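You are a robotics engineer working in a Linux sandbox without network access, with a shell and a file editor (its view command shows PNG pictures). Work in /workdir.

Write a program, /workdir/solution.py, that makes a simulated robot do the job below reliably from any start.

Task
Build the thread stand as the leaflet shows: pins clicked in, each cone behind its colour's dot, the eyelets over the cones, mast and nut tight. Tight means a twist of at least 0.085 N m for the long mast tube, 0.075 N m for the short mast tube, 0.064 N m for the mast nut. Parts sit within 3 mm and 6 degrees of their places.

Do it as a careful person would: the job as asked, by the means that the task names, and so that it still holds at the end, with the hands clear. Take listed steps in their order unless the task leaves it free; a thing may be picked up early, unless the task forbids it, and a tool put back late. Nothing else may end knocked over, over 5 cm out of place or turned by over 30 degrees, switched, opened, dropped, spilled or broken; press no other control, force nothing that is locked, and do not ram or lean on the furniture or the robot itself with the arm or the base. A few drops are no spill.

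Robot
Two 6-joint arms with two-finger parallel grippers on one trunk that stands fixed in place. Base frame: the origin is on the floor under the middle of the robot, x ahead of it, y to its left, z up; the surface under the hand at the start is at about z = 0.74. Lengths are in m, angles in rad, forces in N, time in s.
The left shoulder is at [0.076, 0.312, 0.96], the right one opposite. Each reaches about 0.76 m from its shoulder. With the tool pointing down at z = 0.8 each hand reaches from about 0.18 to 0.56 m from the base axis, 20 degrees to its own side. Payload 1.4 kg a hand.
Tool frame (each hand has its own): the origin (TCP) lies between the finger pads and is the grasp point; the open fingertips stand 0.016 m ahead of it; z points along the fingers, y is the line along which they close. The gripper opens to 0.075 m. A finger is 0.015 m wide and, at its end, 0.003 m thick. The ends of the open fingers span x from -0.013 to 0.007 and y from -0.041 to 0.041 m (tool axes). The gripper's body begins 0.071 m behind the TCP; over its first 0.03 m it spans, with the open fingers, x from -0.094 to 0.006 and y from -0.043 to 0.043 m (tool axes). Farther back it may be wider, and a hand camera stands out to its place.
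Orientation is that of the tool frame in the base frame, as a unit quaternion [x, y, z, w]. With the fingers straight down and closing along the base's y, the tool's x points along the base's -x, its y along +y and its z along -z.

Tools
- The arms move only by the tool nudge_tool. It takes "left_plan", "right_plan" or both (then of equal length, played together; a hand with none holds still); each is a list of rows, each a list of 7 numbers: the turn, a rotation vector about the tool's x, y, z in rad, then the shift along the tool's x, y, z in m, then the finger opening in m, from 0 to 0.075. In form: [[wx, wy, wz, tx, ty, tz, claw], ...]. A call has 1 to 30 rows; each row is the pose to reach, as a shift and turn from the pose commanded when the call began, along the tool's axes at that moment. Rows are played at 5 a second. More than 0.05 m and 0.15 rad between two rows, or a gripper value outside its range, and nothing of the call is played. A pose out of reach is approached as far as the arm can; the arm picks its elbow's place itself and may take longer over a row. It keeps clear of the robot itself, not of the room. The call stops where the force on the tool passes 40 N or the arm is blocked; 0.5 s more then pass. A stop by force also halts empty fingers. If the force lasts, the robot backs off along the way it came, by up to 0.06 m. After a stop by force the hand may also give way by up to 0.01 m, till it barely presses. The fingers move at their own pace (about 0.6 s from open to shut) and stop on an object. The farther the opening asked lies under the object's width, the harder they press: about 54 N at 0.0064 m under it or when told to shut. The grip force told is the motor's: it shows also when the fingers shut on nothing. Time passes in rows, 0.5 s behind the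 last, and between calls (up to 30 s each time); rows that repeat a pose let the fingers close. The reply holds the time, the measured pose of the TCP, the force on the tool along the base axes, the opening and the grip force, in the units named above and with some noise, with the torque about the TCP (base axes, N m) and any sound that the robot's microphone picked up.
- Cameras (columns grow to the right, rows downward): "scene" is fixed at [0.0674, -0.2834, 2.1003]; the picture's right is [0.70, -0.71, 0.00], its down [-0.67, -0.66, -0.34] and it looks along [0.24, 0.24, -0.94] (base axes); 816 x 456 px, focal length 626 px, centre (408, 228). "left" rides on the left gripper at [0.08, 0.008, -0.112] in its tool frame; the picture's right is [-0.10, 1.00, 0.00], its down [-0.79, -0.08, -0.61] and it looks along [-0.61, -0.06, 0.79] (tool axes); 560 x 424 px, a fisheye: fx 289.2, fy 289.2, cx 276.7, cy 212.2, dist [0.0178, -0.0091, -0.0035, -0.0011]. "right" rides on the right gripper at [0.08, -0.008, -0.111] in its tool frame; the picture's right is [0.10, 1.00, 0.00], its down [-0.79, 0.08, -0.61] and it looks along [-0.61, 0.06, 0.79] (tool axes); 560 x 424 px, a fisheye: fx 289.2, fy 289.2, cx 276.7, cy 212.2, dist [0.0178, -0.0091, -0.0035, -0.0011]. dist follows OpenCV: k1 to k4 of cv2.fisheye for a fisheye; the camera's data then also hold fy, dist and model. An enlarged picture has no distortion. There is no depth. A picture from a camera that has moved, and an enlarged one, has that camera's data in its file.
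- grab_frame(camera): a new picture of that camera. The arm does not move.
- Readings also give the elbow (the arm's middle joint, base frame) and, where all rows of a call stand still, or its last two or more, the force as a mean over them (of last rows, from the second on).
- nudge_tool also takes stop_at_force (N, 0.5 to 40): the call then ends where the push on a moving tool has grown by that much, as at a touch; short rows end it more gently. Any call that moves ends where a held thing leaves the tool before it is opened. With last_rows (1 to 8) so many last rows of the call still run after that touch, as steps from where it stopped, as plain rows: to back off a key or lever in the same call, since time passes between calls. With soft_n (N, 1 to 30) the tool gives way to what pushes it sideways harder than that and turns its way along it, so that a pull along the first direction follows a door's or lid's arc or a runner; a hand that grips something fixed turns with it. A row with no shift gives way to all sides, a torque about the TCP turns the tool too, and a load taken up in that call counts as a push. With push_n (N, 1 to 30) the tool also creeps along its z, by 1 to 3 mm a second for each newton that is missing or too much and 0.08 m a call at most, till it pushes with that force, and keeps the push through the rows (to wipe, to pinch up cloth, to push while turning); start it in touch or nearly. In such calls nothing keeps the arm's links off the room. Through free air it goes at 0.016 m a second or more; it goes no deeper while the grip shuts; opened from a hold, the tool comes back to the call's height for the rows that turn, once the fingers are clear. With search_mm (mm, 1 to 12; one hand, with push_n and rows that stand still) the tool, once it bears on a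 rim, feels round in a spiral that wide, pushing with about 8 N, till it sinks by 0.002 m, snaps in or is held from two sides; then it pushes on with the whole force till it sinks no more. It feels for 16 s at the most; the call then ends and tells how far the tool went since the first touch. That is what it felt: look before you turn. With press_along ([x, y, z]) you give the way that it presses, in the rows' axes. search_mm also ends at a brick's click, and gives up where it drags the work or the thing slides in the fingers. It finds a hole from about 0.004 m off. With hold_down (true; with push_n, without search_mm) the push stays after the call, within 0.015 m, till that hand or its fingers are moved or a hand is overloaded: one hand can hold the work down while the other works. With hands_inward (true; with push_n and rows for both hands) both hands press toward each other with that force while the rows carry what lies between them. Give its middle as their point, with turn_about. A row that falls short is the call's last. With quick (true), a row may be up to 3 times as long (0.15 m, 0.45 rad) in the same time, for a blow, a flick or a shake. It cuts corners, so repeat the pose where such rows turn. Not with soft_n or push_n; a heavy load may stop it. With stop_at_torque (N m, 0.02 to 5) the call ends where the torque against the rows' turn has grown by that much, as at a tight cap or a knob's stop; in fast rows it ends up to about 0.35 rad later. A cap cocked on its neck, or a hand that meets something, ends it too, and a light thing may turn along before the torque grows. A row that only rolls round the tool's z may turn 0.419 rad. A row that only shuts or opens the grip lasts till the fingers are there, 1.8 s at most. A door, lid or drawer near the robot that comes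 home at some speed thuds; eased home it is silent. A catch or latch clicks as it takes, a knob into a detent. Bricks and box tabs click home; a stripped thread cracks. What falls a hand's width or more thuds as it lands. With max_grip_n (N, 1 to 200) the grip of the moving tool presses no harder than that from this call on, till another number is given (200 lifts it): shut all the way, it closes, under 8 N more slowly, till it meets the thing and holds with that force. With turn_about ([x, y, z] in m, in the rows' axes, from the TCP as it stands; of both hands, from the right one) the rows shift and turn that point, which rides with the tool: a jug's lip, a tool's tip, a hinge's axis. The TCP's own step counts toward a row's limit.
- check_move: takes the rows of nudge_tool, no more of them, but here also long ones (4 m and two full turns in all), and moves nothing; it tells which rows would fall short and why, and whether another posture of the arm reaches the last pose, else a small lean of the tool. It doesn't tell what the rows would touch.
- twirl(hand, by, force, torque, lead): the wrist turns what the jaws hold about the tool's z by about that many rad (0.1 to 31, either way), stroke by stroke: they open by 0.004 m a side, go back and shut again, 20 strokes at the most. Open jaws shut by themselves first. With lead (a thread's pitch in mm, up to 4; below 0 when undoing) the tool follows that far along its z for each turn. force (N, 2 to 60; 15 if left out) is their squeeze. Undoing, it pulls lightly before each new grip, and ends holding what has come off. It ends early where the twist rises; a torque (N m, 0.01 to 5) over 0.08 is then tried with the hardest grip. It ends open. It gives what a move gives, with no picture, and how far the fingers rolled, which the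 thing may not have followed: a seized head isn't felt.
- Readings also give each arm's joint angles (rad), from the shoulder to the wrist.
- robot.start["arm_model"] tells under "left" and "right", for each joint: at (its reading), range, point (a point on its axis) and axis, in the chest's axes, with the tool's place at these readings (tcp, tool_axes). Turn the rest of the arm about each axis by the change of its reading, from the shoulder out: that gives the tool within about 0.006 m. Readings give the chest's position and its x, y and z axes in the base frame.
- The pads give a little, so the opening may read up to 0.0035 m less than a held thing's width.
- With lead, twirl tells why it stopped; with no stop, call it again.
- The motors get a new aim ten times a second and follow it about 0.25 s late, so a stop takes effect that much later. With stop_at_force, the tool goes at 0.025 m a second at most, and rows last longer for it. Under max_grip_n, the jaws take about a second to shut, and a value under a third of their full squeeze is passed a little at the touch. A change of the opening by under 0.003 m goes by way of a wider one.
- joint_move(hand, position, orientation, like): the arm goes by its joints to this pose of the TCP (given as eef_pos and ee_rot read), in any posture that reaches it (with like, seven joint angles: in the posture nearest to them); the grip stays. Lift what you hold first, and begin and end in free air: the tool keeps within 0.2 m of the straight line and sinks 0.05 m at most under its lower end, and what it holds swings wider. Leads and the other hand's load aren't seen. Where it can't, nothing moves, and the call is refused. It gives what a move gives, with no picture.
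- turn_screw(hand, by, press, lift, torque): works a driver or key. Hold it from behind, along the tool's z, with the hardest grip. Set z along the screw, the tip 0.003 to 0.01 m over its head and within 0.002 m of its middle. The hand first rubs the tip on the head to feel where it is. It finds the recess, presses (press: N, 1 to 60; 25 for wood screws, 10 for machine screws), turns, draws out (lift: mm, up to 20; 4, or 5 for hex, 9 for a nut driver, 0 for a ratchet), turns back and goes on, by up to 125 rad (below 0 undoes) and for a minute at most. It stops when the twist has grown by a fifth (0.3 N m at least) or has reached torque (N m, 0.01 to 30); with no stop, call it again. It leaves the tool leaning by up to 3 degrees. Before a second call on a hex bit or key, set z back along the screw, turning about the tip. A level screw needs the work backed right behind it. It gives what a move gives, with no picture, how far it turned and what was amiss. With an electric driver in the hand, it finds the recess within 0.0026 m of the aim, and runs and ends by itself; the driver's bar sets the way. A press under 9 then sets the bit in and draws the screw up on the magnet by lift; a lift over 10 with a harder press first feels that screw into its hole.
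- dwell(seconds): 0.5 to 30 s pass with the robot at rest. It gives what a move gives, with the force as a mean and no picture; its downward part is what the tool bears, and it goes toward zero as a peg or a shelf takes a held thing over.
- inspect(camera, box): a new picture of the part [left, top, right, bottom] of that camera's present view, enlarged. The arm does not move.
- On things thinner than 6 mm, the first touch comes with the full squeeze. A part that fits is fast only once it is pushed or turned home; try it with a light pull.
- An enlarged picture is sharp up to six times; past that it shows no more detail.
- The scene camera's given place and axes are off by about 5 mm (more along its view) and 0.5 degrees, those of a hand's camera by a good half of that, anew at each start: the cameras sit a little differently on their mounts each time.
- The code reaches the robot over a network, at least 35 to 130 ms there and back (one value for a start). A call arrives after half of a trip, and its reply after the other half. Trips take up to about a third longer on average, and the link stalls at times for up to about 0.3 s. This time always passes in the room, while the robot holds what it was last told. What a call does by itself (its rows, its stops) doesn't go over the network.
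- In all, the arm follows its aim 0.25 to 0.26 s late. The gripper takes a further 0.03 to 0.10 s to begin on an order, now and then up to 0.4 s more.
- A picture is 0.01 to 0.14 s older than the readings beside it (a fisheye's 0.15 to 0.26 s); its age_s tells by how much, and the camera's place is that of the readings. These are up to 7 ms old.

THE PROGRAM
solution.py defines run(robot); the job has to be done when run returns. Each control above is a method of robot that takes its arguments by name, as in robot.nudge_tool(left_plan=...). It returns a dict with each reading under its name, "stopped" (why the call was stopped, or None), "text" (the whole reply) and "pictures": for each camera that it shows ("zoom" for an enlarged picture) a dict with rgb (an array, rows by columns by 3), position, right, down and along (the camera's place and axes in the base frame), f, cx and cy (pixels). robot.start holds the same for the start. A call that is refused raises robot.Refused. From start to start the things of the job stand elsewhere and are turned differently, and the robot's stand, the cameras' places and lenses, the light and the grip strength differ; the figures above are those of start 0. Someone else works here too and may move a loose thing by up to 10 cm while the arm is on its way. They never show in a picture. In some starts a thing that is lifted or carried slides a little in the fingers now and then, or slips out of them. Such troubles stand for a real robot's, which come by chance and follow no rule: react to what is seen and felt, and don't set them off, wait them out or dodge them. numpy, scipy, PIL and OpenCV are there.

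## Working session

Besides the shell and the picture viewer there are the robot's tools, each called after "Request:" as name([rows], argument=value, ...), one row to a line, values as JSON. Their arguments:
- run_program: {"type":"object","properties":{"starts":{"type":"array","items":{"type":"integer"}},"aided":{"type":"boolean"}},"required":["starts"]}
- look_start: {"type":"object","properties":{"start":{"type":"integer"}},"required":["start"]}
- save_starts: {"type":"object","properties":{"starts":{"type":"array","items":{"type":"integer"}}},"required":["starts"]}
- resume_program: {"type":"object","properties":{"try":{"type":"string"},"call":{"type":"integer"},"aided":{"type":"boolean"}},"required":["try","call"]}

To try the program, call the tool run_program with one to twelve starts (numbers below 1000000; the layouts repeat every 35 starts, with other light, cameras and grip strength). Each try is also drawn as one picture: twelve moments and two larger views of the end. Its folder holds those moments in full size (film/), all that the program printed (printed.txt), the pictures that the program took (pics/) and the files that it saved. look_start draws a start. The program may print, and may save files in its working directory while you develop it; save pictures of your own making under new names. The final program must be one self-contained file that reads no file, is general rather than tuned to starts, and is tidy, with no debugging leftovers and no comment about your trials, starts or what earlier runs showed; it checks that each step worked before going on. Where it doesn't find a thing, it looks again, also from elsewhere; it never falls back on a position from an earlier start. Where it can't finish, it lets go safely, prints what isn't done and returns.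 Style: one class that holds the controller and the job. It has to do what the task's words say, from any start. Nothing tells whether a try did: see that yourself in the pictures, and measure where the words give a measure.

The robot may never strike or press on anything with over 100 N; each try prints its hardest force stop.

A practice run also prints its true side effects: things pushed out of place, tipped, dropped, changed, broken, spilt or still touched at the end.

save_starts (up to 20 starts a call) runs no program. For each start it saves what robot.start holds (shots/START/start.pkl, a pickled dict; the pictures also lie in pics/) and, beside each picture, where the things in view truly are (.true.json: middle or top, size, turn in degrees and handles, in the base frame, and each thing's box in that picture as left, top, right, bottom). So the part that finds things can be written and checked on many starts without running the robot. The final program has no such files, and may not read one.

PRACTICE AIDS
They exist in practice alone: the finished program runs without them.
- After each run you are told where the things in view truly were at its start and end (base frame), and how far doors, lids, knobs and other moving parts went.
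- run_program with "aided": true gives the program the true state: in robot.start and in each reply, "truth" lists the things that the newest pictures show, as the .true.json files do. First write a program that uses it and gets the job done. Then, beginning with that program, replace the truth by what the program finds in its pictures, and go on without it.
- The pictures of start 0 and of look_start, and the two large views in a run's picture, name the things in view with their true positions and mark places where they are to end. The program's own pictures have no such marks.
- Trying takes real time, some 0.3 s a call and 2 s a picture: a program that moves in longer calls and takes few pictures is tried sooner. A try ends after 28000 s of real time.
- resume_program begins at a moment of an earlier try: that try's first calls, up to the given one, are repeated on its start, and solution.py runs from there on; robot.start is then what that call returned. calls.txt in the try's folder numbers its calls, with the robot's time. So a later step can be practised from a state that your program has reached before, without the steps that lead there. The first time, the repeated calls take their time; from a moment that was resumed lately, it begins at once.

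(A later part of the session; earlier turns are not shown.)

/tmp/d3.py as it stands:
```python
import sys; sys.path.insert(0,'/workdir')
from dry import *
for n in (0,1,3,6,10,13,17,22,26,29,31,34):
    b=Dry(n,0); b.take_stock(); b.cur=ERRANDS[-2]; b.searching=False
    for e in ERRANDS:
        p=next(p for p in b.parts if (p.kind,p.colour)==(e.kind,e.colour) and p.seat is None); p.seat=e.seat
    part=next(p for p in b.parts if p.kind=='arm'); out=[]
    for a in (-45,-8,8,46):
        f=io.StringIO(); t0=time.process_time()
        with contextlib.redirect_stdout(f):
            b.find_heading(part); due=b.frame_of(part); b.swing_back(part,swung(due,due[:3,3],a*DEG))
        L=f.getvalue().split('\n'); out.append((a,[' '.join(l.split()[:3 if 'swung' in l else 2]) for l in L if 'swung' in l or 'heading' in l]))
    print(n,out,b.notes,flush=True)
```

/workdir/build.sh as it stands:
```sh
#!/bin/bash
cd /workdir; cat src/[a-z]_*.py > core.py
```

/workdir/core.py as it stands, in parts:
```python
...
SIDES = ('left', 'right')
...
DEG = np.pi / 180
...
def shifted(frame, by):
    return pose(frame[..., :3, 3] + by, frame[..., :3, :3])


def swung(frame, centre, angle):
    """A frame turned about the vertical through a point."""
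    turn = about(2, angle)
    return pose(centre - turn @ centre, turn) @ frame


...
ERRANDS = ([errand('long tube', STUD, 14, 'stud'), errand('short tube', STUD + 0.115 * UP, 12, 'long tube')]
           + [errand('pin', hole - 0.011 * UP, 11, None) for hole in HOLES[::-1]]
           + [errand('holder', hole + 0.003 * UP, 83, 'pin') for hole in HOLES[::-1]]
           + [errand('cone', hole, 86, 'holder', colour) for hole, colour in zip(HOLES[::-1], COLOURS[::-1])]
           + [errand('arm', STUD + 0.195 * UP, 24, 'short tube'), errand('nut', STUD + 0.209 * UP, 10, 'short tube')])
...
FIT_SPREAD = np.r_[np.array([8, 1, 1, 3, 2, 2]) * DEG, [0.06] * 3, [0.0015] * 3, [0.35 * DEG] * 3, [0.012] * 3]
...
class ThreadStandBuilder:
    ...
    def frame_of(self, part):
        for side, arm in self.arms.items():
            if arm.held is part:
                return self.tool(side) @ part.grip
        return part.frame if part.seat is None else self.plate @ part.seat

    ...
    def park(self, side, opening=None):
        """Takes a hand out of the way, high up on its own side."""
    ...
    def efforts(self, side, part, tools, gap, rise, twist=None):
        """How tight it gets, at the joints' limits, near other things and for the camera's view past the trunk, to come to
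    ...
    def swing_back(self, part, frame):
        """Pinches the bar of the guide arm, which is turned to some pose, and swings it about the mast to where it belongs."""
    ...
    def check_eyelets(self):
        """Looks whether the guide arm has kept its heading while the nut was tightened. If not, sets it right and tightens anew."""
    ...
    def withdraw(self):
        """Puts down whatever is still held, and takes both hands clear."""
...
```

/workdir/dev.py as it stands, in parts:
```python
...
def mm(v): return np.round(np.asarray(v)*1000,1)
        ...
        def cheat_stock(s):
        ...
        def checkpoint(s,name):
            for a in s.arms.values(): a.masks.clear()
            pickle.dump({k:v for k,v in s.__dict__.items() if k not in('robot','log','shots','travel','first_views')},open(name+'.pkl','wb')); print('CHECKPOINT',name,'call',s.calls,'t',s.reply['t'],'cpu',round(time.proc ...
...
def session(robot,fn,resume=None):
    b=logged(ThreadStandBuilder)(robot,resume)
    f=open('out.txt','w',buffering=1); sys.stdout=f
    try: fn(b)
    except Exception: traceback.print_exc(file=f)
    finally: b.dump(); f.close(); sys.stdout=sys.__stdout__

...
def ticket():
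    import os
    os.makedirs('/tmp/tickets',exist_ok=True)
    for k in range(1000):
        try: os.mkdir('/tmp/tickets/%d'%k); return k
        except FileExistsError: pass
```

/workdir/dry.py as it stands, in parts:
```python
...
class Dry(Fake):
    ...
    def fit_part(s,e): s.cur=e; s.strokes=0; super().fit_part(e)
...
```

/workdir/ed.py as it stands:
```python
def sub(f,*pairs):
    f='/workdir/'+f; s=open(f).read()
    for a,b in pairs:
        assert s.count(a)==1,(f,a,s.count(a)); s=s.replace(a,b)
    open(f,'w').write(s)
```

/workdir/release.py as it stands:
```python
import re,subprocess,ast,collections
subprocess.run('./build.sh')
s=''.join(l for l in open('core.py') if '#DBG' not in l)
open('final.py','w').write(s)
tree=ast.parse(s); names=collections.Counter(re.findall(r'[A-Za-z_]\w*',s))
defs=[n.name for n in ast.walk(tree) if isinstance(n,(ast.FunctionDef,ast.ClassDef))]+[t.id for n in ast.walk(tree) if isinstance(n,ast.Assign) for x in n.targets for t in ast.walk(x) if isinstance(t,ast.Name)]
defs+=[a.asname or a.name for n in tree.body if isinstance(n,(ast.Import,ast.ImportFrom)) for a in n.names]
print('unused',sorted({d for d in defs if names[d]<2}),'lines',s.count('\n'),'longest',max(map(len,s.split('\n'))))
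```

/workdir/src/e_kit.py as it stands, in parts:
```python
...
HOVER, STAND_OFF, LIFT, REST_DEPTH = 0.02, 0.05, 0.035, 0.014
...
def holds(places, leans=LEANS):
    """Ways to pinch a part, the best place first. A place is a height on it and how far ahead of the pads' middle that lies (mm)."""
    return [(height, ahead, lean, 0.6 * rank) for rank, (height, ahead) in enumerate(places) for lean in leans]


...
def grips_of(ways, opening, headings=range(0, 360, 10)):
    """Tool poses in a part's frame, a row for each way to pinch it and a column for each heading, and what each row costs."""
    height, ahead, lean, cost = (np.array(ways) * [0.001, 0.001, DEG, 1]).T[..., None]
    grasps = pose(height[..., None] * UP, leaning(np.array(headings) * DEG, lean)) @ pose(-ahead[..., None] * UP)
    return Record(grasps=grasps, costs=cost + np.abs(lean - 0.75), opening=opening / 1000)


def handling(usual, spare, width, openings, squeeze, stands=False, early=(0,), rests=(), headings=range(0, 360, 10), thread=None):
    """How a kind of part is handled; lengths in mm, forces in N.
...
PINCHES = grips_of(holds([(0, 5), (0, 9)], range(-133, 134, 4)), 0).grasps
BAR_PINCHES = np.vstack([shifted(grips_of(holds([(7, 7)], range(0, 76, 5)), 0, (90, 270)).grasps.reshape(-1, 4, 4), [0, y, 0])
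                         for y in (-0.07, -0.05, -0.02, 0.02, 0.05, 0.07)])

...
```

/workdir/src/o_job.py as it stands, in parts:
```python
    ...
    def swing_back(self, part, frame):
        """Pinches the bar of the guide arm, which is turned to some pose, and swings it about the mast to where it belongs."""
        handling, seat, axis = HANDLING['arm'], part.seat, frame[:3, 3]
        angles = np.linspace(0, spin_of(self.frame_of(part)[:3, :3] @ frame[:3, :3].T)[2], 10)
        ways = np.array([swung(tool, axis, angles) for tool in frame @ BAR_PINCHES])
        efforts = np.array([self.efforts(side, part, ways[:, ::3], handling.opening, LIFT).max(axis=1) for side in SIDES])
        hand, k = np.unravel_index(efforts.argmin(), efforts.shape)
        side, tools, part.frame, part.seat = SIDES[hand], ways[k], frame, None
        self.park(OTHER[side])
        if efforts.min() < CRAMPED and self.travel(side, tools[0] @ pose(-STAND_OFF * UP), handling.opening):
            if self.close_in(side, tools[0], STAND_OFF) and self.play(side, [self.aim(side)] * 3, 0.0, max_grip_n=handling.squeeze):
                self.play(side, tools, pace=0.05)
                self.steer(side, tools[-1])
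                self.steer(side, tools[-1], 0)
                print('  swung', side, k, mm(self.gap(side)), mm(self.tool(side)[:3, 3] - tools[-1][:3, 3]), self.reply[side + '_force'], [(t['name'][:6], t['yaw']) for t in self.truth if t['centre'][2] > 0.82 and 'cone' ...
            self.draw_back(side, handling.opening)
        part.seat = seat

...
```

```bash
cd /workdir; python - <<'E'
from ed import sub
sub('src/e_kit.py',("""range(0, 76, 5)), 0, (90, 270)).grasps.reshape(-1, 4, 4), [0, y, 0])
                         for y in (-0.07, -0.05, -0.02, 0.02, 0.05, 0.07)])""","""range(0, 73, 4)), 0, (90, 270)).grasps.reshape(-1, 4, 4), [0, y, 0])
                         for y in (-0.07, -0.055, 0.055, 0.07)])"""))
sub('src/o_job.py',("""        efforts = np.array([self.efforts(side, part, ways[:, ::3], handling.opening, LIFT).max(axis=1) for side in SIDES])
""","""        efforts = np.max([[self.efforts(side, part, ways[:, ::3], gap, LIFT) for side in SIDES] for gap in (handling.opening, 0.012)], axis=(0, 3))
"""))
E
bash build.sh; time python /tmp/d3.py
```

```text
0 [(-45, ['heading 2', 'swung right 146']), (-8, ['heading 2', 'swung right 146']), (8, ['heading 2', 'swung left 113']), (46, ['heading 2', 'swung left 113'])] []
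1 [(-45, ['heading 2', 'swung right 74']), (-8, ['heading 2', 'swung right 74']), (8, ['heading 2', 'swung left 113']), (46, ['heading 2', 'swung left 113'])] []
3 [(-45, ['heading 2', 'swung right 146']), (-8, ['heading 2', 'swung right 146']), (8, ['heading 2', 'swung left 113']), (46, ['heading 2', 'swung left 113'])] []
6 [(-45, ['heading 2', 'swung right 34']), (-8, ['heading 2', 'swung right 68']), (8, ['heading 2', 'swung left 109']), (46, ['heading 2', 'swung left 111'])] []
10 [(-45, ['heading 2', 'swung right 36']), (-8, ['heading 2', 'swung right 32']), (8, ['heading 2', 'swung right 32']), (46, ['heading 2', 'swung left 107'])] []
13 [(-45, ['heading 2', 'swung right 30']), (-8, ['heading 2', 'swung right 30']), (8, ['heading 2', 'swung left 107']), (46, ['heading 2', 'swung left 105'])] []
17 [(-45, ['heading 2', 'swung right 34']), (-8, ['heading 2', 'swung right 68']), (8, ['heading 2', 'swung left 109']), (46, ['heading 2', 'swung left 111'])] []
22 [(-45, ['heading 2', 'swung right 60']), (-8, ['heading 2', 'swung right 68']), (8, ['heading 2', 'swung left 145']), (46, ['heading 2', 'swung left 139'])] []
26 [(-45, ['heading 2', 'swung right 140']), (-8, ['heading 2', 'swung left 111']), (8, ['heading 2', 'swung left 147']), (46, ['heading 2', 'swung left 151'])] []
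29 [(-45, ['heading 2', 'swung right 72']), (-8, ['heading 2', 'swung right 72']), (8, ['heading 2', 'swung left 145']), (46, ['heading 2', 'swung left 149'])] []
31 [(-45, ['heading 2', 'swung right 36']), (-8, ['heading 2', 'swung right 32']), (8, ['heading 2', 'swung right 32']), (46, ['heading 2', 'swung left 107'])] []
34 [(-45, ['heading 2', 'swung right 72']), (-8, ['heading 2', 'swung right 72']), (8, ['heading 2', 'swung left 113']), (46, ['heading 2', 'swung left 113'])] []
real	0m16.499s
user	0m16.027s
sys	0m0.354s
```

```bash
cd /workdir; python - <<'E'
from ed import sub
sub('src/e_kit.py',("""BAR_PINCHES = np.vstack([shifted(grips_of(holds([(7, 7)], range(0, 73, 4)), 0, (90, 270)).grasps.reshape(-1, 4, 4), [0, y, 0])
                         for y in (-0.07, -0.055, 0.055, 0.07)])""","""BAR_PINCHES = np.vstack([shifted(grips_of(holds([(7, 7)], range(0, 81, 4)), 0, [270 if y > 0 else 90]).grasps[:, 0], [0, y, 0])
                         for y in (-0.055, 0.055)])"""))
E
bash build.sh; time python /tmp/d3.py
```

```text
0 [(-45, ['heading 2']), (-8, ['heading 2']), (8, ['heading 2', 'swung left 39']), (46, ['heading 2', 'swung left 39'])] []
1 [(-45, ['heading 2', 'swung right 19']), (-8, ['heading 2', 'swung right 19']), (8, ['heading 2', 'swung left 39']), (46, ['heading 2', 'swung left 39'])] []
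3 [(-45, ['heading 2']), (-8, ['heading 2']), (8, ['heading 2', 'swung left 39']), (46, ['heading 2', 'swung left 39'])] []
6 [(-45, ['heading 2', 'swung right 17']), (-8, ['heading 2', 'swung right 15']), (8, ['heading 2', 'swung left 37']), (46, ['heading 2', 'swung left 38'])] []
10 [(-45, ['heading 2', 'swung right 18']), (-8, ['heading 2', 'swung right 16']), (8, ['heading 2', 'swung right 15']), (46, ['heading 2', 'swung left 36'])] []
13 [(-45, ['heading 2', 'swung right 16']), (-8, ['heading 2', 'swung right 15']), (8, ['heading 2', 'swung left 36']), (46, ['heading 2', 'swung left 35'])] []
17 [(-45, ['heading 2', 'swung right 17']), (-8, ['heading 2', 'swung right 15']), (8, ['heading 2', 'swung left 37']), (46, ['heading 2', 'swung left 38'])] []
22 [(-45, ['heading 2', 'swung right 11']), (-8, ['heading 2', 'swung right 15']), (8, ['heading 2', 'swung left 37']), (46, ['heading 2', 'swung left 34'])] []
26 [(-45, ['heading 2', 'swung right 15']), (-8, ['heading 2', 'swung left 38']), (8, ['heading 2', 'swung left 37']), (46, ['heading 2', 'swung left 39'])] []
29 [(-45, ['heading 2', 'swung right 17']), (-8, ['heading 2', 'swung right 17']), (8, ['heading 2', 'swung left 36']), (46, ['heading 2', 'swung left 38'])] []
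31 [(-45, ['heading 2', 'swung right 18']), (-8, ['heading 2', 'swung right 16']), (8, ['heading 2', 'swung right 15']), (46, ['heading 2', 'swung left 36'])] []
34 [(-45, ['heading 2', 'swung right 17']), (-8, ['heading 2', 'swung right 17']), (8, ['heading 2', 'swung left 39']), (46, ['heading 2', 'swung left 39'])] []
real	0m12.122s
user	0m11.722s
sys	0m0.280s
```

```bash
cd /workdir; rm -rf /tmp/tickets; cat >> dev.py <<'E'
def askew(b):
    b.cheat_stock(); b.checkpoint('e0')
    for s in SIDES: print(s,(b.arms[s].fit/FIT_SPREAD).round(1))
    for k in (0,1,14,15): b.fit_part(ERRANDS[k]); print('DONE',k); b.checkpoint('d%d'%k)
    yaws=lambda:[(t['name'][:6],t['yaw'],t['tilt'],mm(t['centre']).tolist()) for t in b.truth if t['centre'][2]>0.82 and 'cone' not in t['name']]
    b.check_eyelets(); print(yaws())
    part=next(p for p in b.parts if p.kind=='arm'); seat=part.seat
    for a in [(40,-12),(-30,10),(10,-8),(-10,25)][ticket()%4]:
        print('ASKEW',a); F=b.frame_of(part); part.seat=swung(seat,seat[:3,3],a*DEG); b.swing_back(part,F)
        for s in SIDES: b.park(s)
        part.seat=seat
        try: b.check_eyelets()
        except RuntimeError as x: print('Stopped',x)
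        print(yaws())
    b.withdraw()
E
cat > solution.py <<'E'
import sys; sys.path.insert(0,'/workdir')
from dev import *
def run(robot): session(robot,askew)
E
python release.py; python dry.py 3
```

```text
unused ['__init__'] lines 2359 longest 150
3 cpu 13 t 1247 calls 754 pics 74 [] []
```

Request:
run_program(starts=[551,553,566,573], aided=true)

```text
start 551: the program ran to its end; ended at 1391 s after 676 calls; force stops 0; side effects: none; picture: runs/037_start551/film.png
truly, at the start (base frame, m): cone holder middle [0.499, 0.276, 0.757], turned 62.0 degrees; cone holder middle [0.465, 0.201, 0.768], turned 10.0 degrees; cone holder middle [0.248, 0.153, 0.763], turned 31.0 degrees; cone holder middle [0.396, 0.123, 0.768], turned -33.0 degrees; overlock cone middle [0.4, -0.345, 0.801], turned -90.0 degrees; overlock cone middle [0.315, -0.26, 0.801], turned -90.0 degrees; overlock cone middle [0.315, -0.345, 0.801], turned -90.0 degrees; overlock cone middle [0.4, -0.26, 0.801], turned -90.0 degrees; thread guide arm middle [0.337, -0.08, 0.766], turned -90.0 degrees; spool pin middle [0.46, 0.1, 0.801], turned -90.0 degrees; spool pin middle [0.46, 0.148, 0.801], turned -90.0 degrees; spool pin middle [0.51, 0.124, 0.801], turned -90.0 degrees; spool pin middle [0.51, 0.172, 0.801], turned -90.0 degrees; long mast tube middle [0.5, -0.26, 0.814], turned -90.0 degrees; short mast tube middle [0.5, -0.33, 0.803], turned -90.0 degrees; mast nut middle [0.53, 0.2, 0.758], turned -90.0 degrees
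truly, at the end (base frame, m): cone holder middle [0.499, 0.276, 0.757], turned 62.0 degrees; cone holder middle [0.465, 0.201, 0.768], turned 10.0 degrees; cone holder middle [0.247, 0.153, 0.762], turned 32.0 degrees; cone holder middle [0.396, 0.123, 0.768], turned -33.0 degrees; overlock cone middle [0.4, -0.345, 0.801], turned -90.0 degrees; overlock cone middle [0.315, -0.26, 0.801], turned -90.0 degrees; overlock cone middle [0.315, -0.345, 0.801], turned -90.0 degrees; overlock cone middle [0.4, -0.26, 0.801], turned -90.0 degrees; thread guide arm middle [0.478, -0.078, 0.971], turned -96.0 degrees; spool pin middle [0.46, 0.1, 0.801], turned -90.0 degrees; spool pin middle [0.46, 0.148, 0.801], turned -90.0 degrees; spool pin middle [0.51, 0.124, 0.801], turned -90.0 degrees; spool pin middle [0.51, 0.172, 0.801], turned -90.0 degrees; long mast tube middle [0.498, -0.08, 0.833], turned -75.0 degrees; short mast tube middle [0.498, -0.08, 0.936], turned -66.0 degrees; mast nut middle [0.498, -0.08, 0.985], turned -179.0 degrees

start 553: the program ran to its end; ended at 1484 s after 695 calls; force stops 0; side effects: none; picture: runs/037_start553/film.png
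truly, at the start (base frame, m): cone holder middle [0.409, 0.311, 0.762], turned 164.0 degrees; cone holder middle [0.352, 0.225, 0.768], turned 82.0 degrees; cone holder middle [0.263, 0.302, 0.764], turned 3.0 degrees; cone holder middle [0.538, 0.236, 0.757], turned -9.0 degrees; overlock cone middle [0.365, -0.281, 0.801], turned 171.0 degrees; overlock cone middle [0.265, -0.21, 0.801], turned -90.0 degrees; overlock cone middle [0.265, -0.295, 0.801], turned -90.0 degrees; overlock cone middle [0.35, -0.21, 0.801], turned -90.0 degrees; thread guide arm middle [0.287, -0.03, 0.766], turned -90.0 degrees; spool pin middle [0.41, 0.15, 0.801], turned -90.0 degrees; spool pin middle [0.41, 0.198, 0.801], turned -90.0 degrees; spool pin middle [0.46, 0.174, 0.801], turned -90.0 degrees; spool pin middle [0.46, 0.222, 0.801], turned -90.0 degrees; long mast tube middle [0.45, -0.21, 0.814], turned -90.0 degrees; short mast tube middle [0.45, -0.28, 0.803], turned -90.0 degrees; mast nut middle [0.48, 0.25, 0.758], turned -90.0 degrees
truly, at the end (base frame, m): cone holder middle [0.409, 0.312, 0.757], turned 164.0 degrees; cone holder middle [0.352, 0.225, 0.768], turned 82.0 degrees; cone holder middle [0.263, 0.303, 0.764], turned 3.0 degrees; cone holder middle [0.538, 0.236, 0.757], turned -9.0 degrees; overlock cone middle [0.365, -0.281, 0.801], turned 171.0 degrees; overlock cone middle [0.265, -0.21, 0.801], turned -90.0 degrees; overlock cone middle [0.265, -0.295, 0.801], turned -90.0 degrees; overlock cone middle [0.35, -0.21, 0.801], turned -90.0 degrees; thread guide arm middle [0.43, -0.022, 0.971], turned -118.0 degrees; spool pin middle [0.41, 0.15, 0.801], turned -90.0 degrees; spool pin middle [0.41, 0.198, 0.801], turned -90.0 degrees; spool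 pin middle [0.46, 0.174, 0.801], turned -90.0 degrees; spool pin middle [0.46, 0.222, 0.801], turned -90.0 degrees; long mast tube middle [0.448, -0.03, 0.833], turned -81.0 degrees; short mast tube middle [0.448, -0.03, 0.936], turned -36.0 degrees; mast nut middle [0.448, -0.03, 0.985], turned 151.0 degrees

start 566: the program ran to its end; ended at 1455 s after 752 calls; force stops 0; side effects: none; picture: runs/037_start566/film.png
truly, at the start (base frame, m): cone holder middle [0.453, 0.375, 0.757], turned -141.0 degrees; cone holder middle [0.297, 0.229, 0.768], turned 27.0 degrees; cone holder middle [0.328, 0.359, 0.762], turned -45.0 degrees; cone holder middle [0.229, 0.09, 0.757], turned -65.0 degrees; overlock cone middle [0.4, -0.245, 0.801], turned -90.0 degrees; overlock cone middle [0.315, -0.16, 0.801], turned -90.0 degrees; overlock cone middle [0.315, -0.245, 0.801], turned -90.0 degrees; overlock cone middle [0.4, -0.16, 0.801], turned -90.0 degrees; thread guide arm middle [0.337, 0.02, 0.766], turned -90.0 degrees; spool pin middle [0.46, 0.2, 0.801], turned -90.0 degrees; spool pin middle [0.46, 0.248, 0.801], turned -90.0 degrees; spool pin middle [0.51, 0.224, 0.801], turned -90.0 degrees; spool pin middle [0.51, 0.272, 0.801], turned -90.0 degrees; long mast tube middle [0.5, -0.16, 0.814], turned -90.0 degrees; short mast tube middle [0.5, -0.23, 0.803], turned -90.0 degrees; mast nut middle [0.529, 0.316, 0.758], turned -27.0 degrees
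truly, at the end (base frame, m): cone holder middle [0.453, 0.375, 0.757], turned -141.0 degrees; cone holder middle [0.297, 0.229, 0.768], turned 26.0 degrees; cone holder middle [0.328, 0.36, 0.762], turned -46.0 degrees; cone holder middle [0.229, 0.09, 0.757], turned -65.0 degrees; overlock cone middle [0.4, -0.245, 0.801], turned -90.0 degrees; overlock cone middle [0.315, -0.16, 0.801], turned -90.0 degrees; overlock cone middle [0.315, -0.245, 0.801], turned -90.0 degrees; overlock cone middle [0.4, -0.16, 0.801], turned -90.0 degrees; thread guide arm middle [0.477, 0.025, 0.971], turned -98.0 degrees; spool pin middle [0.46, 0.2, 0.801], turned -90.0 degrees; spool pin middle [0.46, 0.248, 0.801], turned -90.0 degrees; spool pin middle [0.51, 0.224, 0.801], turned -90.0 degrees; spool pin middle [0.51, 0.272, 0.801], turned -90.0 degrees; long mast tube middle [0.498, 0.022, 0.833], turned -80.0 degrees; short mast tube middle [0.498, 0.022, 0.936], turned -90.0 degrees; mast nut middle [0.498, 0.022, 0.985], turned -136.0 degrees

start 573: the program ran to its end; ended at 1168 s after 581 calls; force stops 0; side effects: none; picture: runs/037_start573/film.png
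truly, at the start (base frame, m): cone holder middle [0.196, 0.111, 0.762], turned -64.0 degrees; cone holder middle [0.425, 0.392, 0.757], turned 64.0 degrees; cone holder middle [0.289, 0.351, 0.764], turned 26.0 degrees; cone holder middle [0.357, 0.199, 0.768], turned 37.0 degrees; overlock cone middle [0.35, -0.245, 0.801], turned -90.0 degrees; overlock cone middle [0.282, -0.177, 0.801], turned 5.0 degrees; overlock cone middle [0.265, -0.245, 0.801], turned -90.0 degrees; overlock cone middle [0.35, -0.16, 0.801], turned -90.0 degrees; thread guide arm middle [0.287, 0.02, 0.766], turned -90.0 degrees; spool pin middle [0.41, 0.2, 0.801], turned -90.0 degrees; spool pin middle [0.41, 0.248, 0.801], turned -90.0 degrees; spool pin middle [0.46, 0.224, 0.801], turned -90.0 degrees; spool pin middle [0.46, 0.272, 0.801], turned -90.0 degrees; long mast tube middle [0.45, -0.16, 0.814], turned -90.0 degrees; short mast tube middle [0.45, -0.23, 0.803], turned -90.0 degrees; mast nut middle [0.48, 0.3, 0.758], turned -90.0 degrees
truly, at the end (base frame, m): cone holder middle [0.195, 0.111, 0.762], turned -64.0 degrees; cone holder middle [0.425, 0.392, 0.757], turned 64.0 degrees; cone holder middle [0.289, 0.351, 0.764], turned 27.0 degrees; cone holder middle [0.357, 0.199, 0.768], turned 37.0 degrees; overlock cone middle [0.35, -0.245, 0.801], turned -90.0 degrees; overlock cone middle [0.282, -0.177, 0.801], turned 5.0 degrees; overlock cone middle [0.265, -0.245, 0.801], turned -90.0 degrees; overlock cone middle [0.35, -0.16, 0.801], turned -90.0 degrees; thread guide arm middle [0.427, 0.024, 0.971], turned -100.0 degrees; spool pin middle [0.41, 0.2, 0.801], turned -90.0 degrees; spool pin middle [0.41, 0.248, 0.801], turned -90.0 degrees; spool pin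 middle [0.46, 0.224, 0.801], turned -90.0 degrees; spool pin middle [0.46, 0.272, 0.801], turned -90.0 degrees; long mast tube middle [0.447, 0.02, 0.833], turned -90.0 degrees; short mast tube middle [0.447, 0.02, 0.936], turned -80.0 degrees; mast nut middle [0.447, 0.02, 0.985], turned 168.0 degrees
```

```bash
cd /workdir; for s in 551 553 566 573; do echo == $s; grep -v "feed\|marks\|guide \|watch\|held \|hover\|CHECK" runs/037_start$s/out.txt | awk '/^left \[|^right \[/{print} /^DONE 15/{p=1} p{print}' | grep -v "^   stroke" | cut -c1-210; done
```

```text
== 551
left [ 0.9  0.2  0.1  0.5 -0.3  2.6 -0.6 -1.   0.1 -0.1  0.1 -0.  -0.1  0.2  0.3  0.6 -0.1  0. ]
right [ 0.6  0.1 -0.2 -1.3  0.1  1.7 -0.2 -0.9  0.1 -0.2  0.7 -0.5 -0.1  0.7  0.1 -0.5  0.2  0.3]
DONE 15
  seen right [ 2.   0.4 -3.5] [0.1 3.2 0.8] 0.75 306 TRUE [-1.3  0.6 -0. ] tilt 0 yaw -89
Done: eyelets over the cones.
[('thread', -89.0, 0, [477.0, -80.0, 971.0]), ('long m', -75.0, 0, [498.0, -80.0, 833.0]), ('short ', -66.0, 0, [498.0, -80.0, 936.0]), ('mast n', -161.0, 0, [498.0, -80.0, 985.0])]
ASKEW 10
  swung left 37 11.3 [ 1.2 -0.2 -0.6] [4.1, -2.3, 1.1] [('thread', -80.0), ('long m', -75.0), ('short ', -57.0), ('mast n', -152.0)]
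  seen right [ 2.   0.1 -1.2] [-1.7  0.1  6.8] 0.48 257 TRUE [-0.3 -3.4 -0. ] tilt 0 yaw -80
  seen left [ 1.5 -1.1 -0.7] [-3.4  0.   4.2] 0.41 507 TRUE [-0.3 -3.4 -0. ] tilt 0 yaw -80
  heading 2 [ 3.1  1.1 -1.6] [ 0.3  1.5 10.2] 0.58 TRUE [-3.9 -0.7  1.1] tilt 0 yaw -80
  swung left 37 10.8 [-0.1 -0.4  0.1] [-0.9, -0.3, 1.0] [('thread', -89.0), ('long m', -75.0), ('short ', -66.0), ('mast n', -161.0)]
  tighten right 16 [ 3.5  0.9 -6. ] 0.56 TRUE [-1.3  0.6 -0. ] tilt 0 yaw -161
The nut has borne a twist of 0.25 N m.
  seen right [3.3 1.1 0.8] [ 0.3 -0.2 -0. ] 0.63 38 TRUE [-1.3  0.6 -0. ] tilt 0 yaw -167
  plate right 8 [-1.2 -2.3 -0. ] -0.17
  seen right [-1.3  0.8 -1.1] [-0.2  1.2 -0.7] 0.56 251 TRUE [-0.8  2.4 -0. ] tilt 0 yaw -90
Done: eyelets over the cones.
[('thread', -90.0, 0, [477.0, -80.0, 971.0]), ('long m', -75.0, 0, [498.0, -80.0, 833.0]), ('short ', -66.0, 0, [498.0, -80.0, 936.0]), ('mast n', -167.0, 0, [498.0, -80.0, 985.0])]
ASKEW -8
  swung left 38 11.3 [ 0.1 -0.5 -0.4] [-0.6, 1.1, 0.7] [('thread', -95.0), ('long m', -75.0), ('short ', -66.0), ('mast n', -172.0)]
  seen right [-0.  -1.1  0.5] [ 0.2  0.  -5.1] 0.49 243 TRUE [ 0.2  4.4 -0. ] tilt 0 yaw -95
  seen left [ 1.6  1.  -0.5] [ 0.  -0.2 -5.1] 0.52 512 TRUE [ 0.2  4.4 -0. ] tilt 0 yaw -95
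  heading 2 [ 2.6  1.5 -0.1] [ 0.   1.  -5.3] 0.56 TRUE [-2.6  0.9 -0.2] tilt 0 yaw -95
  swung left 37 11.5 [ 0.2  0.1 -1.1] [2.6, 0.2, -0.2] [('thread', -90.0), ('long m', -75.0), ('short ', -61.0), ('mast n', -167.0)]
  tighten right 16 [ 4.3  2.7 -5.3] 0.63 TRUE [-0.8  2.4 -0. ] tilt 0 yaw -167
The nut has borne a twist of 0.30 N m.
  seen right [3.6 1.7 1.4] [ 1.5 -0.1 -0. ] 0.65 38 TRUE [-0.8  2.4 -0. ] tilt 0 yaw -175
  plate right 8 [-1.3 -1.9 -0. ] -0.21
  seen right [-2.8 -0.6 -0.3] [ 0.6  0.  -3.8] 0.54 248 TRUE [ 0.3  4.  -0. ] tilt 0 yaw -95
  seen left [0.8 2.7 0. ] [ 0.7 -0.8 -4.6] 0.51 524 TRUE [ 0.3  4.  -0. ] tilt 0 yaw -95
  heading 2 [ 2.8  1.  -1.4] [ 0.   2.2 -5.3] 0.66 TRUE [-2.9  1.   0.6] tilt 0 yaw -95
  swung left 37 11.2 [ 0.6 -0.7 -0.6] [2.9, 0.0, 2.5] [('thread', -91.0), ('long m', -75.0), ('short ', -62.0), ('mast n', -171.0)]
  tighten right 16 [ 3.8 -0.7 -4.9] 0.38 TRUE [-0.7  2.  -0. ] tilt 0 yaw -171
The nut has borne a twist of 0.23 N m.
  seen right [3.9 1.6 1.2] [ 1.7 -0.4  0. ] 0.63 38 TRUE [-0.7  2.  -0. ] tilt 0 yaw -177
  plate right 8 [-1.5 -2.  -0. ] -0.22
  seen right [-1.5 -2.  -0.9] [ 0.2  0.6 -5.1] 0.54 245 TRUE [ 0.5  4.1 -0. ] tilt 0 yaw -96
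  seen left [ 2.5  1.7 -0.9] [ 0.7 -0.7 -4.5] 0.54 518 TRUE [ 0.5  4.1 -0. ] tilt 0 yaw -96
  heading 2 [ 3.2  1.2 -1.3] [ 0.1  2.1 -5.4] 0.65 TRUE [-3.1  0.9  0.5] tilt 0 yaw -96
  swung left 37 11.1 [ 0.2 -0.9 -0.3] [3.4, -0.1, 2.1] [('thread', -91.0), ('long m', -75.0), ('short ', -62.0), ('mast n', -172.0)]
  tighten right 16 [ 5.1  2.7 -6.1] 0.51 TRUE [-0.5  2.1 -0. ] tilt 0 yaw -173
The nut has borne a twist of 0.23 N m.
  seen right [4.  1.5 1.4] [ 2.1 -0.6 -0. ] 0.63 38 TRUE [-0.5  2.1 -0. ] tilt 0 yaw -179
  plate right 8 [-3.  -1.8 -0. ] -0.12
  seen right [-3.4 -2.4  0.2] [ 0.6  0.  -3.7] 0.5 247 TRUE [ 2.   3.9 -0. ] tilt 0 yaw -96
  seen left [ 0.3 -0.5  1.6] [ 0.7 -0.9 -4.9] 0.48 514 TRUE [ 2.   3.9 -0. ] tilt 0 yaw -96
  heading 2 [ 4.4  1.  -1.8] [-0.1  1.8 -5.6] 0.6 TRUE [-2.7  0.8  1.2] tilt 0 yaw -96
Stopped the eyelets are not seen to be over the cones
[('thread', -96.0, 0, [478.0, -78.0, 971.0]), ('long m', -75.0, 0, [498.0, -80.0, 833.0]), ('short ', -66.0, 0, [498.0, -80.0, 936.0]), ('mast n', -179.0, 0, [498.0, -80.0, 985.0])]
== 553
left [ 0.2  0.1 -0.  -0.3  0.2  0.9 -0.2 -0.1  0.  -1.5 -0.1 -1.  -0.9 -0.1  0.2  0.1 -0.5 -0.1]
right [-0.1  0.5 -0.2 -0.7  0.3 -0.8 -0.4 -0.1  0.1 -0.5 -0.4 -0.1  0.2  0.  -0.1 -1.4  1.   1.5]
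DONE 15
  seen right [ 2.9 -1.3  0.1] [0.3 1.  0.4] 0.6 304 TRUE [-0.2 -1.3 -0. ] tilt 0 yaw -90
Done: eyelets over the cones.
[('thread', -90.0, 0, [428.0, -31.0, 971.0]), ('long m', -80.0, 0, [448.0, -30.0, 833.0]), ('short ', -35.0, 0, [448.0, -30.0, 936.0]), ('mast n', -176.0, 0, [448.0, -30.0, 985.0])]
ASKEW -30
  swung right 16 11.4 [ 1.9 -0.6 -1. ] [3.7, -0.7, -1.3] [('thread', -118.0), ('long m', -80.0), ('short ', -35.0), ('mast n', 158.0)]
  seen right [3.7 1.8 3.6] [-0.4 -0.6  2.2] 0.15 225 TRUE [ 1.8  7.7 -0. ] tilt 0 yaw -118
  seen left [1.  1.5 1.2] [ 0.4 -1.1  4. ] 0.21 511 TRUE [ 1.8  7.7 -0. ] tilt 0 yaw -118
  heading 2 [ 1.7 -1.5 -0.5] [ -0.    0.6 -27.6] 0.65 TRUE [-2.4 -0.5  0.3] tilt 0 yaw -118
  swung right 16 11.2 [0.5 0.  1.1] [-0.5, 0.7, 0.6] [('thread', -91.0), ('long m', -80.0), ('short ', -8.0), ('mast n', -175.0)]
  tighten right 18 [ 1.4 -1.2 -6.2] 0.57 TRUE [-2.2 -1.2 -0. ] tilt 0 yaw -175
The nut has borne a twist of 0.16 N m.
  seen right [ 1.   1.2 -1.8] [ 2.9  0.1 -0. ] 0.68 35 TRUE [-2.2 -1.2 -0. ] tilt 0 yaw 155
  plate right 8 [-0.7 -0.6 -0. ] -0.57
  seen right [ 5.9 -0.1 -2.7] [ 0.7 -1.5 -1.6] 0.31 301 TRUE [ 1.7  8.8 -0. ] tilt 0 yaw -118
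  seen left [ 1.  -0.3 -0.5] [ 0.4 -0.7 -2.5] 0.27 472 TRUE [ 1.7  8.8 -0. ] tilt 0 yaw -118
Done: eyelets over the cones.
[('thread', -118.0, 0, [430.0, -22.0, 971.0]), ('long m', -80.0, 0, [447.0, -31.0, 833.0]), ('short ', -35.0, 0, [447.0, -31.0, 936.0]), ('mast n', 155.0, 0, [447.0, -31.0, 985.0])]
ASKEW 10
   TOUCH [0.0, 0.2, 1.3, 0.1, 3.1, 6.4] [-0.6  4.1  2.6]
  swung left 36 0.0 [-0.2  0.2 -2. ] [0.0, 0.0, -0.6] [('thread', -118.0), ('long m', -80.0), ('short ', -35.0), ('mast n', 155.0)]
  seen right [ 4.8 -0.1  5.5] [-1.3 -1.3  1.6] 0.16 222 TRUE [ 0.7  7.8 -0. ] tilt 0 yaw -115
  seen left [ 2.8 -2.2  3.3] [ 0.1 -2.3 -1.1] 0.21 503 TRUE [ 0.7  7.8 -0. ] tilt 0 yaw -115
  heading 2 [ 1.7 -0.2 -0.4] [  0.2   0.7 -24.1] 0.66 TRUE [-3.  -0.5  0.1] tilt 0 yaw -115
  swung right 16 11.0 [ 0.4 -0.1  1.6] [-0.6, 0.2, 1.7] [('thread', -91.0), ('long m', -80.0), ('short ', -8.0), ('mast n', -178.0)]
  tighten right 18 [ 1.   1.  -6.4] 0.67 TRUE [-2.3  0.  -0. ] tilt 0 yaw -178
The nut has borne a twist of 0.17 N m.
  seen right [ 1.3 -0.1 -0.8] [-2.2 -0.   0. ] 0.64 37 TRUE [-2.3  0.  -0. ] tilt 0 yaw 152
  plate right 8 [-0.3 -1.2 -0. ] -0.69
  seen right [ 2.2  0.  -2. ] [ 0.3 -1.3 -2.4] 0.29 310 TRUE [ 1.3  9.5 -0. ] tilt 0 yaw -118
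  seen left [-0.3 -0.5  0.6] [ 0.3 -0.3 -2.1] 0.27 471 TRUE [ 1.3  9.5 -0. ] tilt 0 yaw -118
  heading 2 [ 2.3 -0.8 -1.5] [ -0.2   1.2 -27.9] 0.63 TRUE [-3.7  0.4  1.1] tilt 0 yaw -118
  swung right 16 11.5 [0.2 0.9 0.9] [0.0, 0.8, 2.2] [('thread', -91.0), ('long m', -81.0), ('short ', -8.0), ('mast n', 180.0)]
  tighten right 18 [ 1.3  0.9 -6.7] 0.64 TRUE [-2.7  0.7 -0. ] tilt 0 yaw 180
The nut has borne a twist of 0.21 N m.
  seen right [ 1.9  0.9 -2. ] [0.4 0.3 0. ] 0.69 36 TRUE [-2.7  0.7 -0. ] tilt 0 yaw 152
  plate right 8 [-1.1  0.1 -0. ] -0.56
  seen right [ 2.4  0.6 -3.2] [-0.7  1.3 -4.8] 0.3 306 TRUE [ 2.1  8.1 -0. ] tilt 0 yaw -118
  seen left [-0.   1.7 -0.4] [ 0.3  0.4 -1.8] 0.27 471 TRUE [ 2.1  8.1 -0. ] tilt 0 yaw -118
  heading 2 [ 3.4 -1.7 -1.6] [  0.1   1.3 -27.7] 0.67 TRUE [-4.   0.1  1.2] tilt 0 yaw -118
  swung right 16 11.0 [-0.   0.7  1. ] [-1.5, 0.1, 1.7] [('thread', -91.0), ('long m', -81.0), ('short ', -8.0), ('mast n', 179.0)]
  tighten right 18 [ 1.1  0.1 -6.4] 0.34 TRUE [-0.9 -0.7 -0. ] tilt 0 yaw 179
The nut has borne a twist of 0.19 N m.
  seen right [ 1.6  1.  -1.5] [0.3 0.6 0. ] 0.7 37 TRUE [-0.9  0.3 -0. ] tilt 0 yaw 151
  plate right 8 [-0.2 -1.  -0. ] -0.71
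  seen right [ 3.6  1.7 -3.2] [ 0.1  0.7 -3.2] 0.31 307 TRUE [ 1.3  9.3 -0. ] tilt 0 yaw -118
  seen left [ 0.4  2.9 -0.9] [ 0.5 -0.4 -1.7] 0.27 476 TRUE [ 1.3  9.3 -0. ] tilt 0 yaw -118
Done: eyelets over the cones.
[('thread', -118.0, 0, [430.0, -22.0, 971.0]), ('long m', -81.0, 0, [448.0, -30.0, 833.0]), ('short ', -36.0, 0, [448.0, -30.0, 936.0]), ('mast n', 151.0, 0, [448.0, -30.0, 985.0])]
== 566
left [-0.3  0.3  0.1 -1.4 -0.4 -0.3 -0.4  0.6  0.1  0.1  0.3  0.   0.4 -1.  -0.1  0.1  0.1  0.4]
right [-0.1  0.3  0.3 -0.2  0.  -0.3 -0.2  0.   0.1 -0.8 -0.  -0.6 -0.8 -0.7 -0.  -0.4  0.3  0.5]
DONE 15
  seen left [ 3.6 -0.5 -0.4] [ 0.   1.4 -0.1] 0.7 305 TRUE [-0.4 -1.7 -0. ] tilt 0 yaw -90
Done: eyelets over the cones.
[('thread', -90.0, 0, [477.0, 21.0, 971.0]), ('long m', -80.0, 0, [497.0, 21.0, 833.0]), ('short ', -90.0, 0, [497.0, 21.0, 936.0]), ('mast n', -124.0, 0, [497.0, 21.0, 985.0])]
ASKEW -10
  swung right 15 11.4 [ 2.3  0.2 -1.2] [4.2, -0.5, 0.7] [('thread', -98.0), ('long m', -80.0), ('short ', -90.0), ('mast n', -131.0)]
  seen left [ 2.1 -2.5 -0. ] [ 0.4 -0.5 -7.3] 0.51 235 TRUE [-0.4  1.3 -0. ] tilt 0 yaw -98
  seen right [ 0.  -0.1  1.3] [ 0.8 -1.4 -6.8] 0.47 512 TRUE [-0.4  1.3 -0. ] tilt 0 yaw -98
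  heading 2 [ 3.9 -1.9 -1.4] [ 0.   1.7 -8.3] 0.69 TRUE [-4.8  0.2  0.8] tilt 0 yaw -98
  swung right 15 11.3 [-1.  -0.5 -1.4] [-5.2, -0.8, 0.7] [('thread', -90.0), ('long m', -80.0), ('short ', -82.0), ('mast n', -123.0)]
  tighten left 14 [ 3.1 -1.  -6.5] 0.47 TRUE [-0.4 -0.8 -0. ] tilt 0 yaw -123
The nut has borne a twist of 0.25 N m.
  seen left [ 1.9 -2.3  0.3] [ 0.7 -0.9 -0. ] 0.68 38 TRUE [-0.4 -0.8 -0. ] tilt 0 yaw -132
  plate left 8 [-1.3  2.4 -0. ] 0.09
  seen left [ 2.1 -1.7 -0.4] [ 0.7  1.2 -6.2] 0.65 306 TRUE [-0.7  1.5 -0. ] tilt 0 yaw -98
  seen right [-0.5 -1.5  0.5] [ 1.   1.  -5.7] 0.47 453 TRUE [-0.7  1.5 -0. ] tilt 0 yaw -98
  heading 2 [ 3.4 -0.5 -1.3] [ 0.1  1.5 -8. ] 0.69 TRUE [-4.5 -0.8  0.7] tilt 0 yaw -98
  swung right 15 11.2 [-0.9 -0.6 -0.8] [-5.1, -1.4, 0.2] [('thread', -91.0), ('long m', -80.0), ('short ', -83.0), ('mast n', -125.0)]
  tighten left 14 [ 3.4 -1.4 -6.1] 0.61 TRUE [-0.7 -0.5 -0. ] tilt 0 yaw -125
The nut has borne a twist of 0.25 N m.
  seen left [ 2.  -2.2  0. ] [-0.3 -0.9  0. ] 0.67 38 TRUE [-0.7 -0.5 -0. ] tilt 0 yaw -133
  plate left 8 [-1.  2. -0.] 0.1
  seen left [ 0.7 -0.1  1.3] [ 1.9 -0.3 -3.1] 0.59 308 TRUE [-1.   1.9 -0. ] tilt 0 yaw -98
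  seen right [0.7 0.5 1.2] [ 1.8  0.7 -3.5] 0.46 448 TRUE [-1.   1.9 -0. ] tilt 0 yaw -98
Done: eyelets over the cones.
[('thread', -98.0, 0, [477.0, 24.0, 971.0]), ('long m', -80.0, 0, [498.0, 22.0, 833.0]), ('short ', -90.0, 0, [498.0, 22.0, 936.0]), ('mast n', -133.0, 0, [498.0, 22.0, 985.0])]
ASKEW 25
  swung left 38 11.3 [-1.3 -0.   0.1] [1.4, -0.7, -0.2] [('thread', -64.0), ('long m', -80.0), ('short ', -56.0), ('mast n', -99.0)]
  seen left [2.4 0.4 4. ] [ 0.5  0.9 -1. ] 0.2 228 TRUE [  1.  -10.1  -0. ] tilt 0 yaw -63
  seen right [0.2 0.  0.7] [ 1.5  0.4 -1. ] 0.23 511 TRUE [  1.  -10.1  -0. ] tilt 0 yaw -63
  heading 2 [ 3.2 -0.1  0.2] [ 0.3  0.6 26.4] 0.67 TRUE [-4.5 -0.6 -0.4] tilt 0 yaw -63
  swung left 38 11.0 [0.7 0.1 0.1] [-2.2, -1.5, -0.9] [('thread', -90.0), ('long m', -80.0), ('short ', -82.0), ('mast n', -125.0)]
  tighten left 14 [ 2.  -1.3 -6.4] 0.44 TRUE [-2.  -0.1 -0. ] tilt 0 yaw -125
The nut has borne a twist of 0.24 N m.
  seen left [ 1.3 -1.6  0.3] [-0.1 -1.7 -0. ] 0.72 38 TRUE [-2.  -0.1 -0. ] tilt 0 yaw -134
  plate left 8 [-0.9  2.2  0. ] 0.14
  seen left [ 1.7 -0.1  0. ] [ 1.   1.1 -5.7] 0.62 307 TRUE [-1.1  1.7 -0. ] tilt 0 yaw -98
  seen right [-0.1 -0.4  0.8] [ 1.2  0.5 -5.3] 0.47 447 TRUE [-1.1  1.7 -0. ] tilt 0 yaw -98
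  heading 2 [ 2.9 -0.2 -0.6] [-0.   1.4 -8. ] 0.71 TRUE [-4.3 -1.   0.1] tilt 0 yaw -98
  swung right 15 11.1 [-0.5 -0.1  0.5] [-4.7, -1.3, 0.4] [('thread', -90.0), ('long m', -80.0), ('short ', -82.0), ('mast n', -126.0)]
  tighten left 14 [ 2.5 -1.3 -6.7] 0.41 TRUE [-1.1 -0.3 -0. ] tilt 0 yaw -126
The nut has borne a twist of 0.27 N m.
  seen left [ 1.3 -1.6 -0. ] [-0.1 -1.8 -0. ] 0.72 36 TRUE [-1.1 -0.3 -0. ] tilt 0 yaw -135
  plate left 8 [-0.8  2.6 -0. ] 0.14
  seen left [ 1.9 -0.7  0. ] [ 0.9  1.2 -5.5] 0.63 308 TRUE [-1.2  1.3 -0. ] tilt 0 yaw -98
  seen right [ 1.  -0.3  0.5] [ 1.1  0.7 -4.9] 0.48 448 TRUE [-1.2  1.3 -0. ] tilt 0 yaw -98
  heading 2 [ 3.  -0.7 -1.3] [ 0.1  1.6 -8. ] 0.68 TRUE [-4.6 -0.8  0.7] tilt 0 yaw -98
  swung right 15 11.1 [-1.  -0.7 -0.9] [-4.3, -1.8, -0.4] [('thread', -90.0), ('long m', -80.0), ('short ', -83.0), ('mast n', -128.0)]
  tighten left 14 [ 3.9 -1.5 -6.8] 0.62 TRUE [-1.2 -0.7 -0. ] tilt 0 yaw -128
The nut has borne a twist of 0.21 N m.
  seen left [ 1.8 -2.2 -0.2] [-0.3 -1.9 -0. ] 0.7 36 TRUE [-1.2 -0.7 -0. ] tilt 0 yaw -136
  plate left 8 [-1.2  2.6  0. ] 0.12
  seen left [ 0.1 -0.7  0.8] [ 2.1  0.  -2.4] 0.59 307 TRUE [-0.8  2.4 -0. ] tilt 0 yaw -98
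  seen right [-0.1 -2.4  0.8] [ 0.8 -0.5 -5.5] 0.44 447 TRUE [-0.8  2.4 -0. ] tilt 0 yaw -98
  heading 2 [ 3.1 -0.6 -1. ] [ 0.1  1.7 -7.9] 0.69 TRUE [-4.4  0.1  0.4] tilt 0 yaw -98
Stopped the eyelets are not seen to be over the cones
[('thread', -98.0, 0, [477.0, 25.0, 971.0]), ('long m', -80.0, 0, [498.0, 22.0, 833.0]), ('short ', -90.0, 0, [498.0, 22.0, 936.0]), ('mast n', -136.0, 0, [498.0, 22.0, 985.0])]
== 573
left [ 0.3  0.6 -0.1  1.5 -0.3 -0.   0.2 -0.8  0.  -0.9  0.2 -1.  -0.7  0.4 -0.  -0.2  0.5  0.8]
right [-0.2  0.4  0.5  0.9  0.2 -0.2  0.2  0.5  0.  -1.   0.5  0.  -0.6  0.3 -0.1 -1.2 -0.4  0.8]
DONE 15
  seen left [ 2.   0.9 -1.7] [0.  3.  1.3] 0.74 300 TRUE [-2.2 -0.7 -0. ] tilt 0 yaw -89
Done: eyelets over the cones.
[('thread', -89.0, 0, [427.0, 19.0, 971.0]), ('long m', -90.0, 0, [447.0, 20.0, 833.0]), ('short ', -80.0, 0, [447.0, 20.0, 936.0]), ('mast n', -175.0, 0, [447.0, 20.0, 985.0])]
ASKEW 40
  swung left 34 11.3 [ 0.5 -0.5 -0.8] [0.2, 1.2, 0.9] [('thread', -50.0), ('long m', -90.0), ('short ', -42.0), ('mast n', -136.0)]
  seen left [ 2.3 -1.5 -1. ] [ 1.6  0.4 -2.1] 0.26 226 TRUE [  1.8 -13.7  -0. ] tilt 0 yaw -50
  seen right [ 1.5 -1.9 -1.5] [ 1.3 -1.  -2.8] 0.21 515 TRUE [  1.8 -13.7  -0. ] tilt 0 yaw -50
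  heading 2 [ 1.2  0.6 -0.6] [ 0.4  0.6 39.7] 0.61 TRUE [-4.4 -1.   0.4] tilt 0 yaw -50
  swung left 34 11.4 [0.5 0.3 0.4] [-2.2, -0.1, -0.1] [('thread', -89.0), ('long m', -90.0), ('short ', -80.0), ('mast n', -175.0)]
  tighten left 17 [ 3.3 -1.2 -7. ] 0.39 TRUE [-3.2  0.3 -0. ] tilt 0 yaw -175
The nut has borne a twist of 0.16 N m.
  seen left [ 2.7 -0.3 -1.4] [-0.7  0.7  0. ] 0.69 33 TRUE [-3.2  0.3 -0. ] tilt 0 yaw 179
  plate left 8 [-1.9 -0.4 -0. ] -0.34
  seen left [ 2.9  0.6 -2.2] [0.1 3.  1.1] 0.74 300 TRUE [-1.1  0.6 -0. ] tilt 0 yaw -89
Done: eyelets over the cones.
[('thread', -89.0, 0, [426.0, 20.0, 971.0]), ('long m', -90.0, 0, [447.0, 20.0, 833.0]), ('short ', -80.0, 0, [447.0, 20.0, 936.0]), ('mast n', 179.0, 0, [447.0, 20.0, 985.0])]
ASKEW -12
  swung right 15 11.5 [ 1.3  0.8 -0.7] [4.4, -0.8, 0.8] [('thread', -100.0), ('long m', -90.0), ('short ', -80.0), ('mast n', 168.0)]
  seen left [0.2 3.7 2. ] [ 3.3  0.9 -5.4] 0.37 233 TRUE [-0.1  4.6 -0. ] tilt 0 yaw -100
  seen right [ 0.  -1.   0.9] [ 1.5 -0.8 -7.7] 0.43 510 TRUE [-0.1  4.6 -0. ] tilt 0 yaw -100
  heading 2 [ 3.4  1.6 -1.5] [  0.    1.7 -10.2] 0.62 TRUE [-4.1 -0.8  0.9] tilt 0 yaw -100
  swung right 15 11.1 [-2.  -0.7 -0.7] [-3.9, -1.5, -0.1] [('thread', -92.0), ('long m', -90.0), ('short ', -72.0), ('mast n', 177.0)]
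  tighten left 17 [ 1.5 -0.6 -5.8] 0.37 TRUE [-1.1  0.7 -0. ] tilt 0 yaw 177
The nut has borne a twist of 0.21 N m.
  seen left [ 2.2 -0.7 -0. ] [ 0.3 -0.3 -0. ] 0.67 37 TRUE [-1.1  0.7 -0. ] tilt 0 yaw 168
  plate left 8 [-0.1  0.1 -0. ] -0.05
  seen left [ 0.8  1.3 -1.7] [ 0.8  2.7 -7.3] 0.65 287 TRUE [-1.9  3.9 -0. ] tilt 0 yaw -100
  seen right [-0.8  1.4 -1.2] [ 1.6  2.7 -3.7] 0.46 462 TRUE [-1.9  3.9 -0. ] tilt 0 yaw -100
Done: eyelets over the cones.
[('thread', -100.0, 0, [427.0, 24.0, 971.0]), ('long m', -90.0, 0, [447.0, 20.0, 833.0]), ('short ', -80.0, 0, [447.0, 20.0, 936.0]), ('mast n', 168.0, 0, [447.0, 20.0, 985.0])]
```

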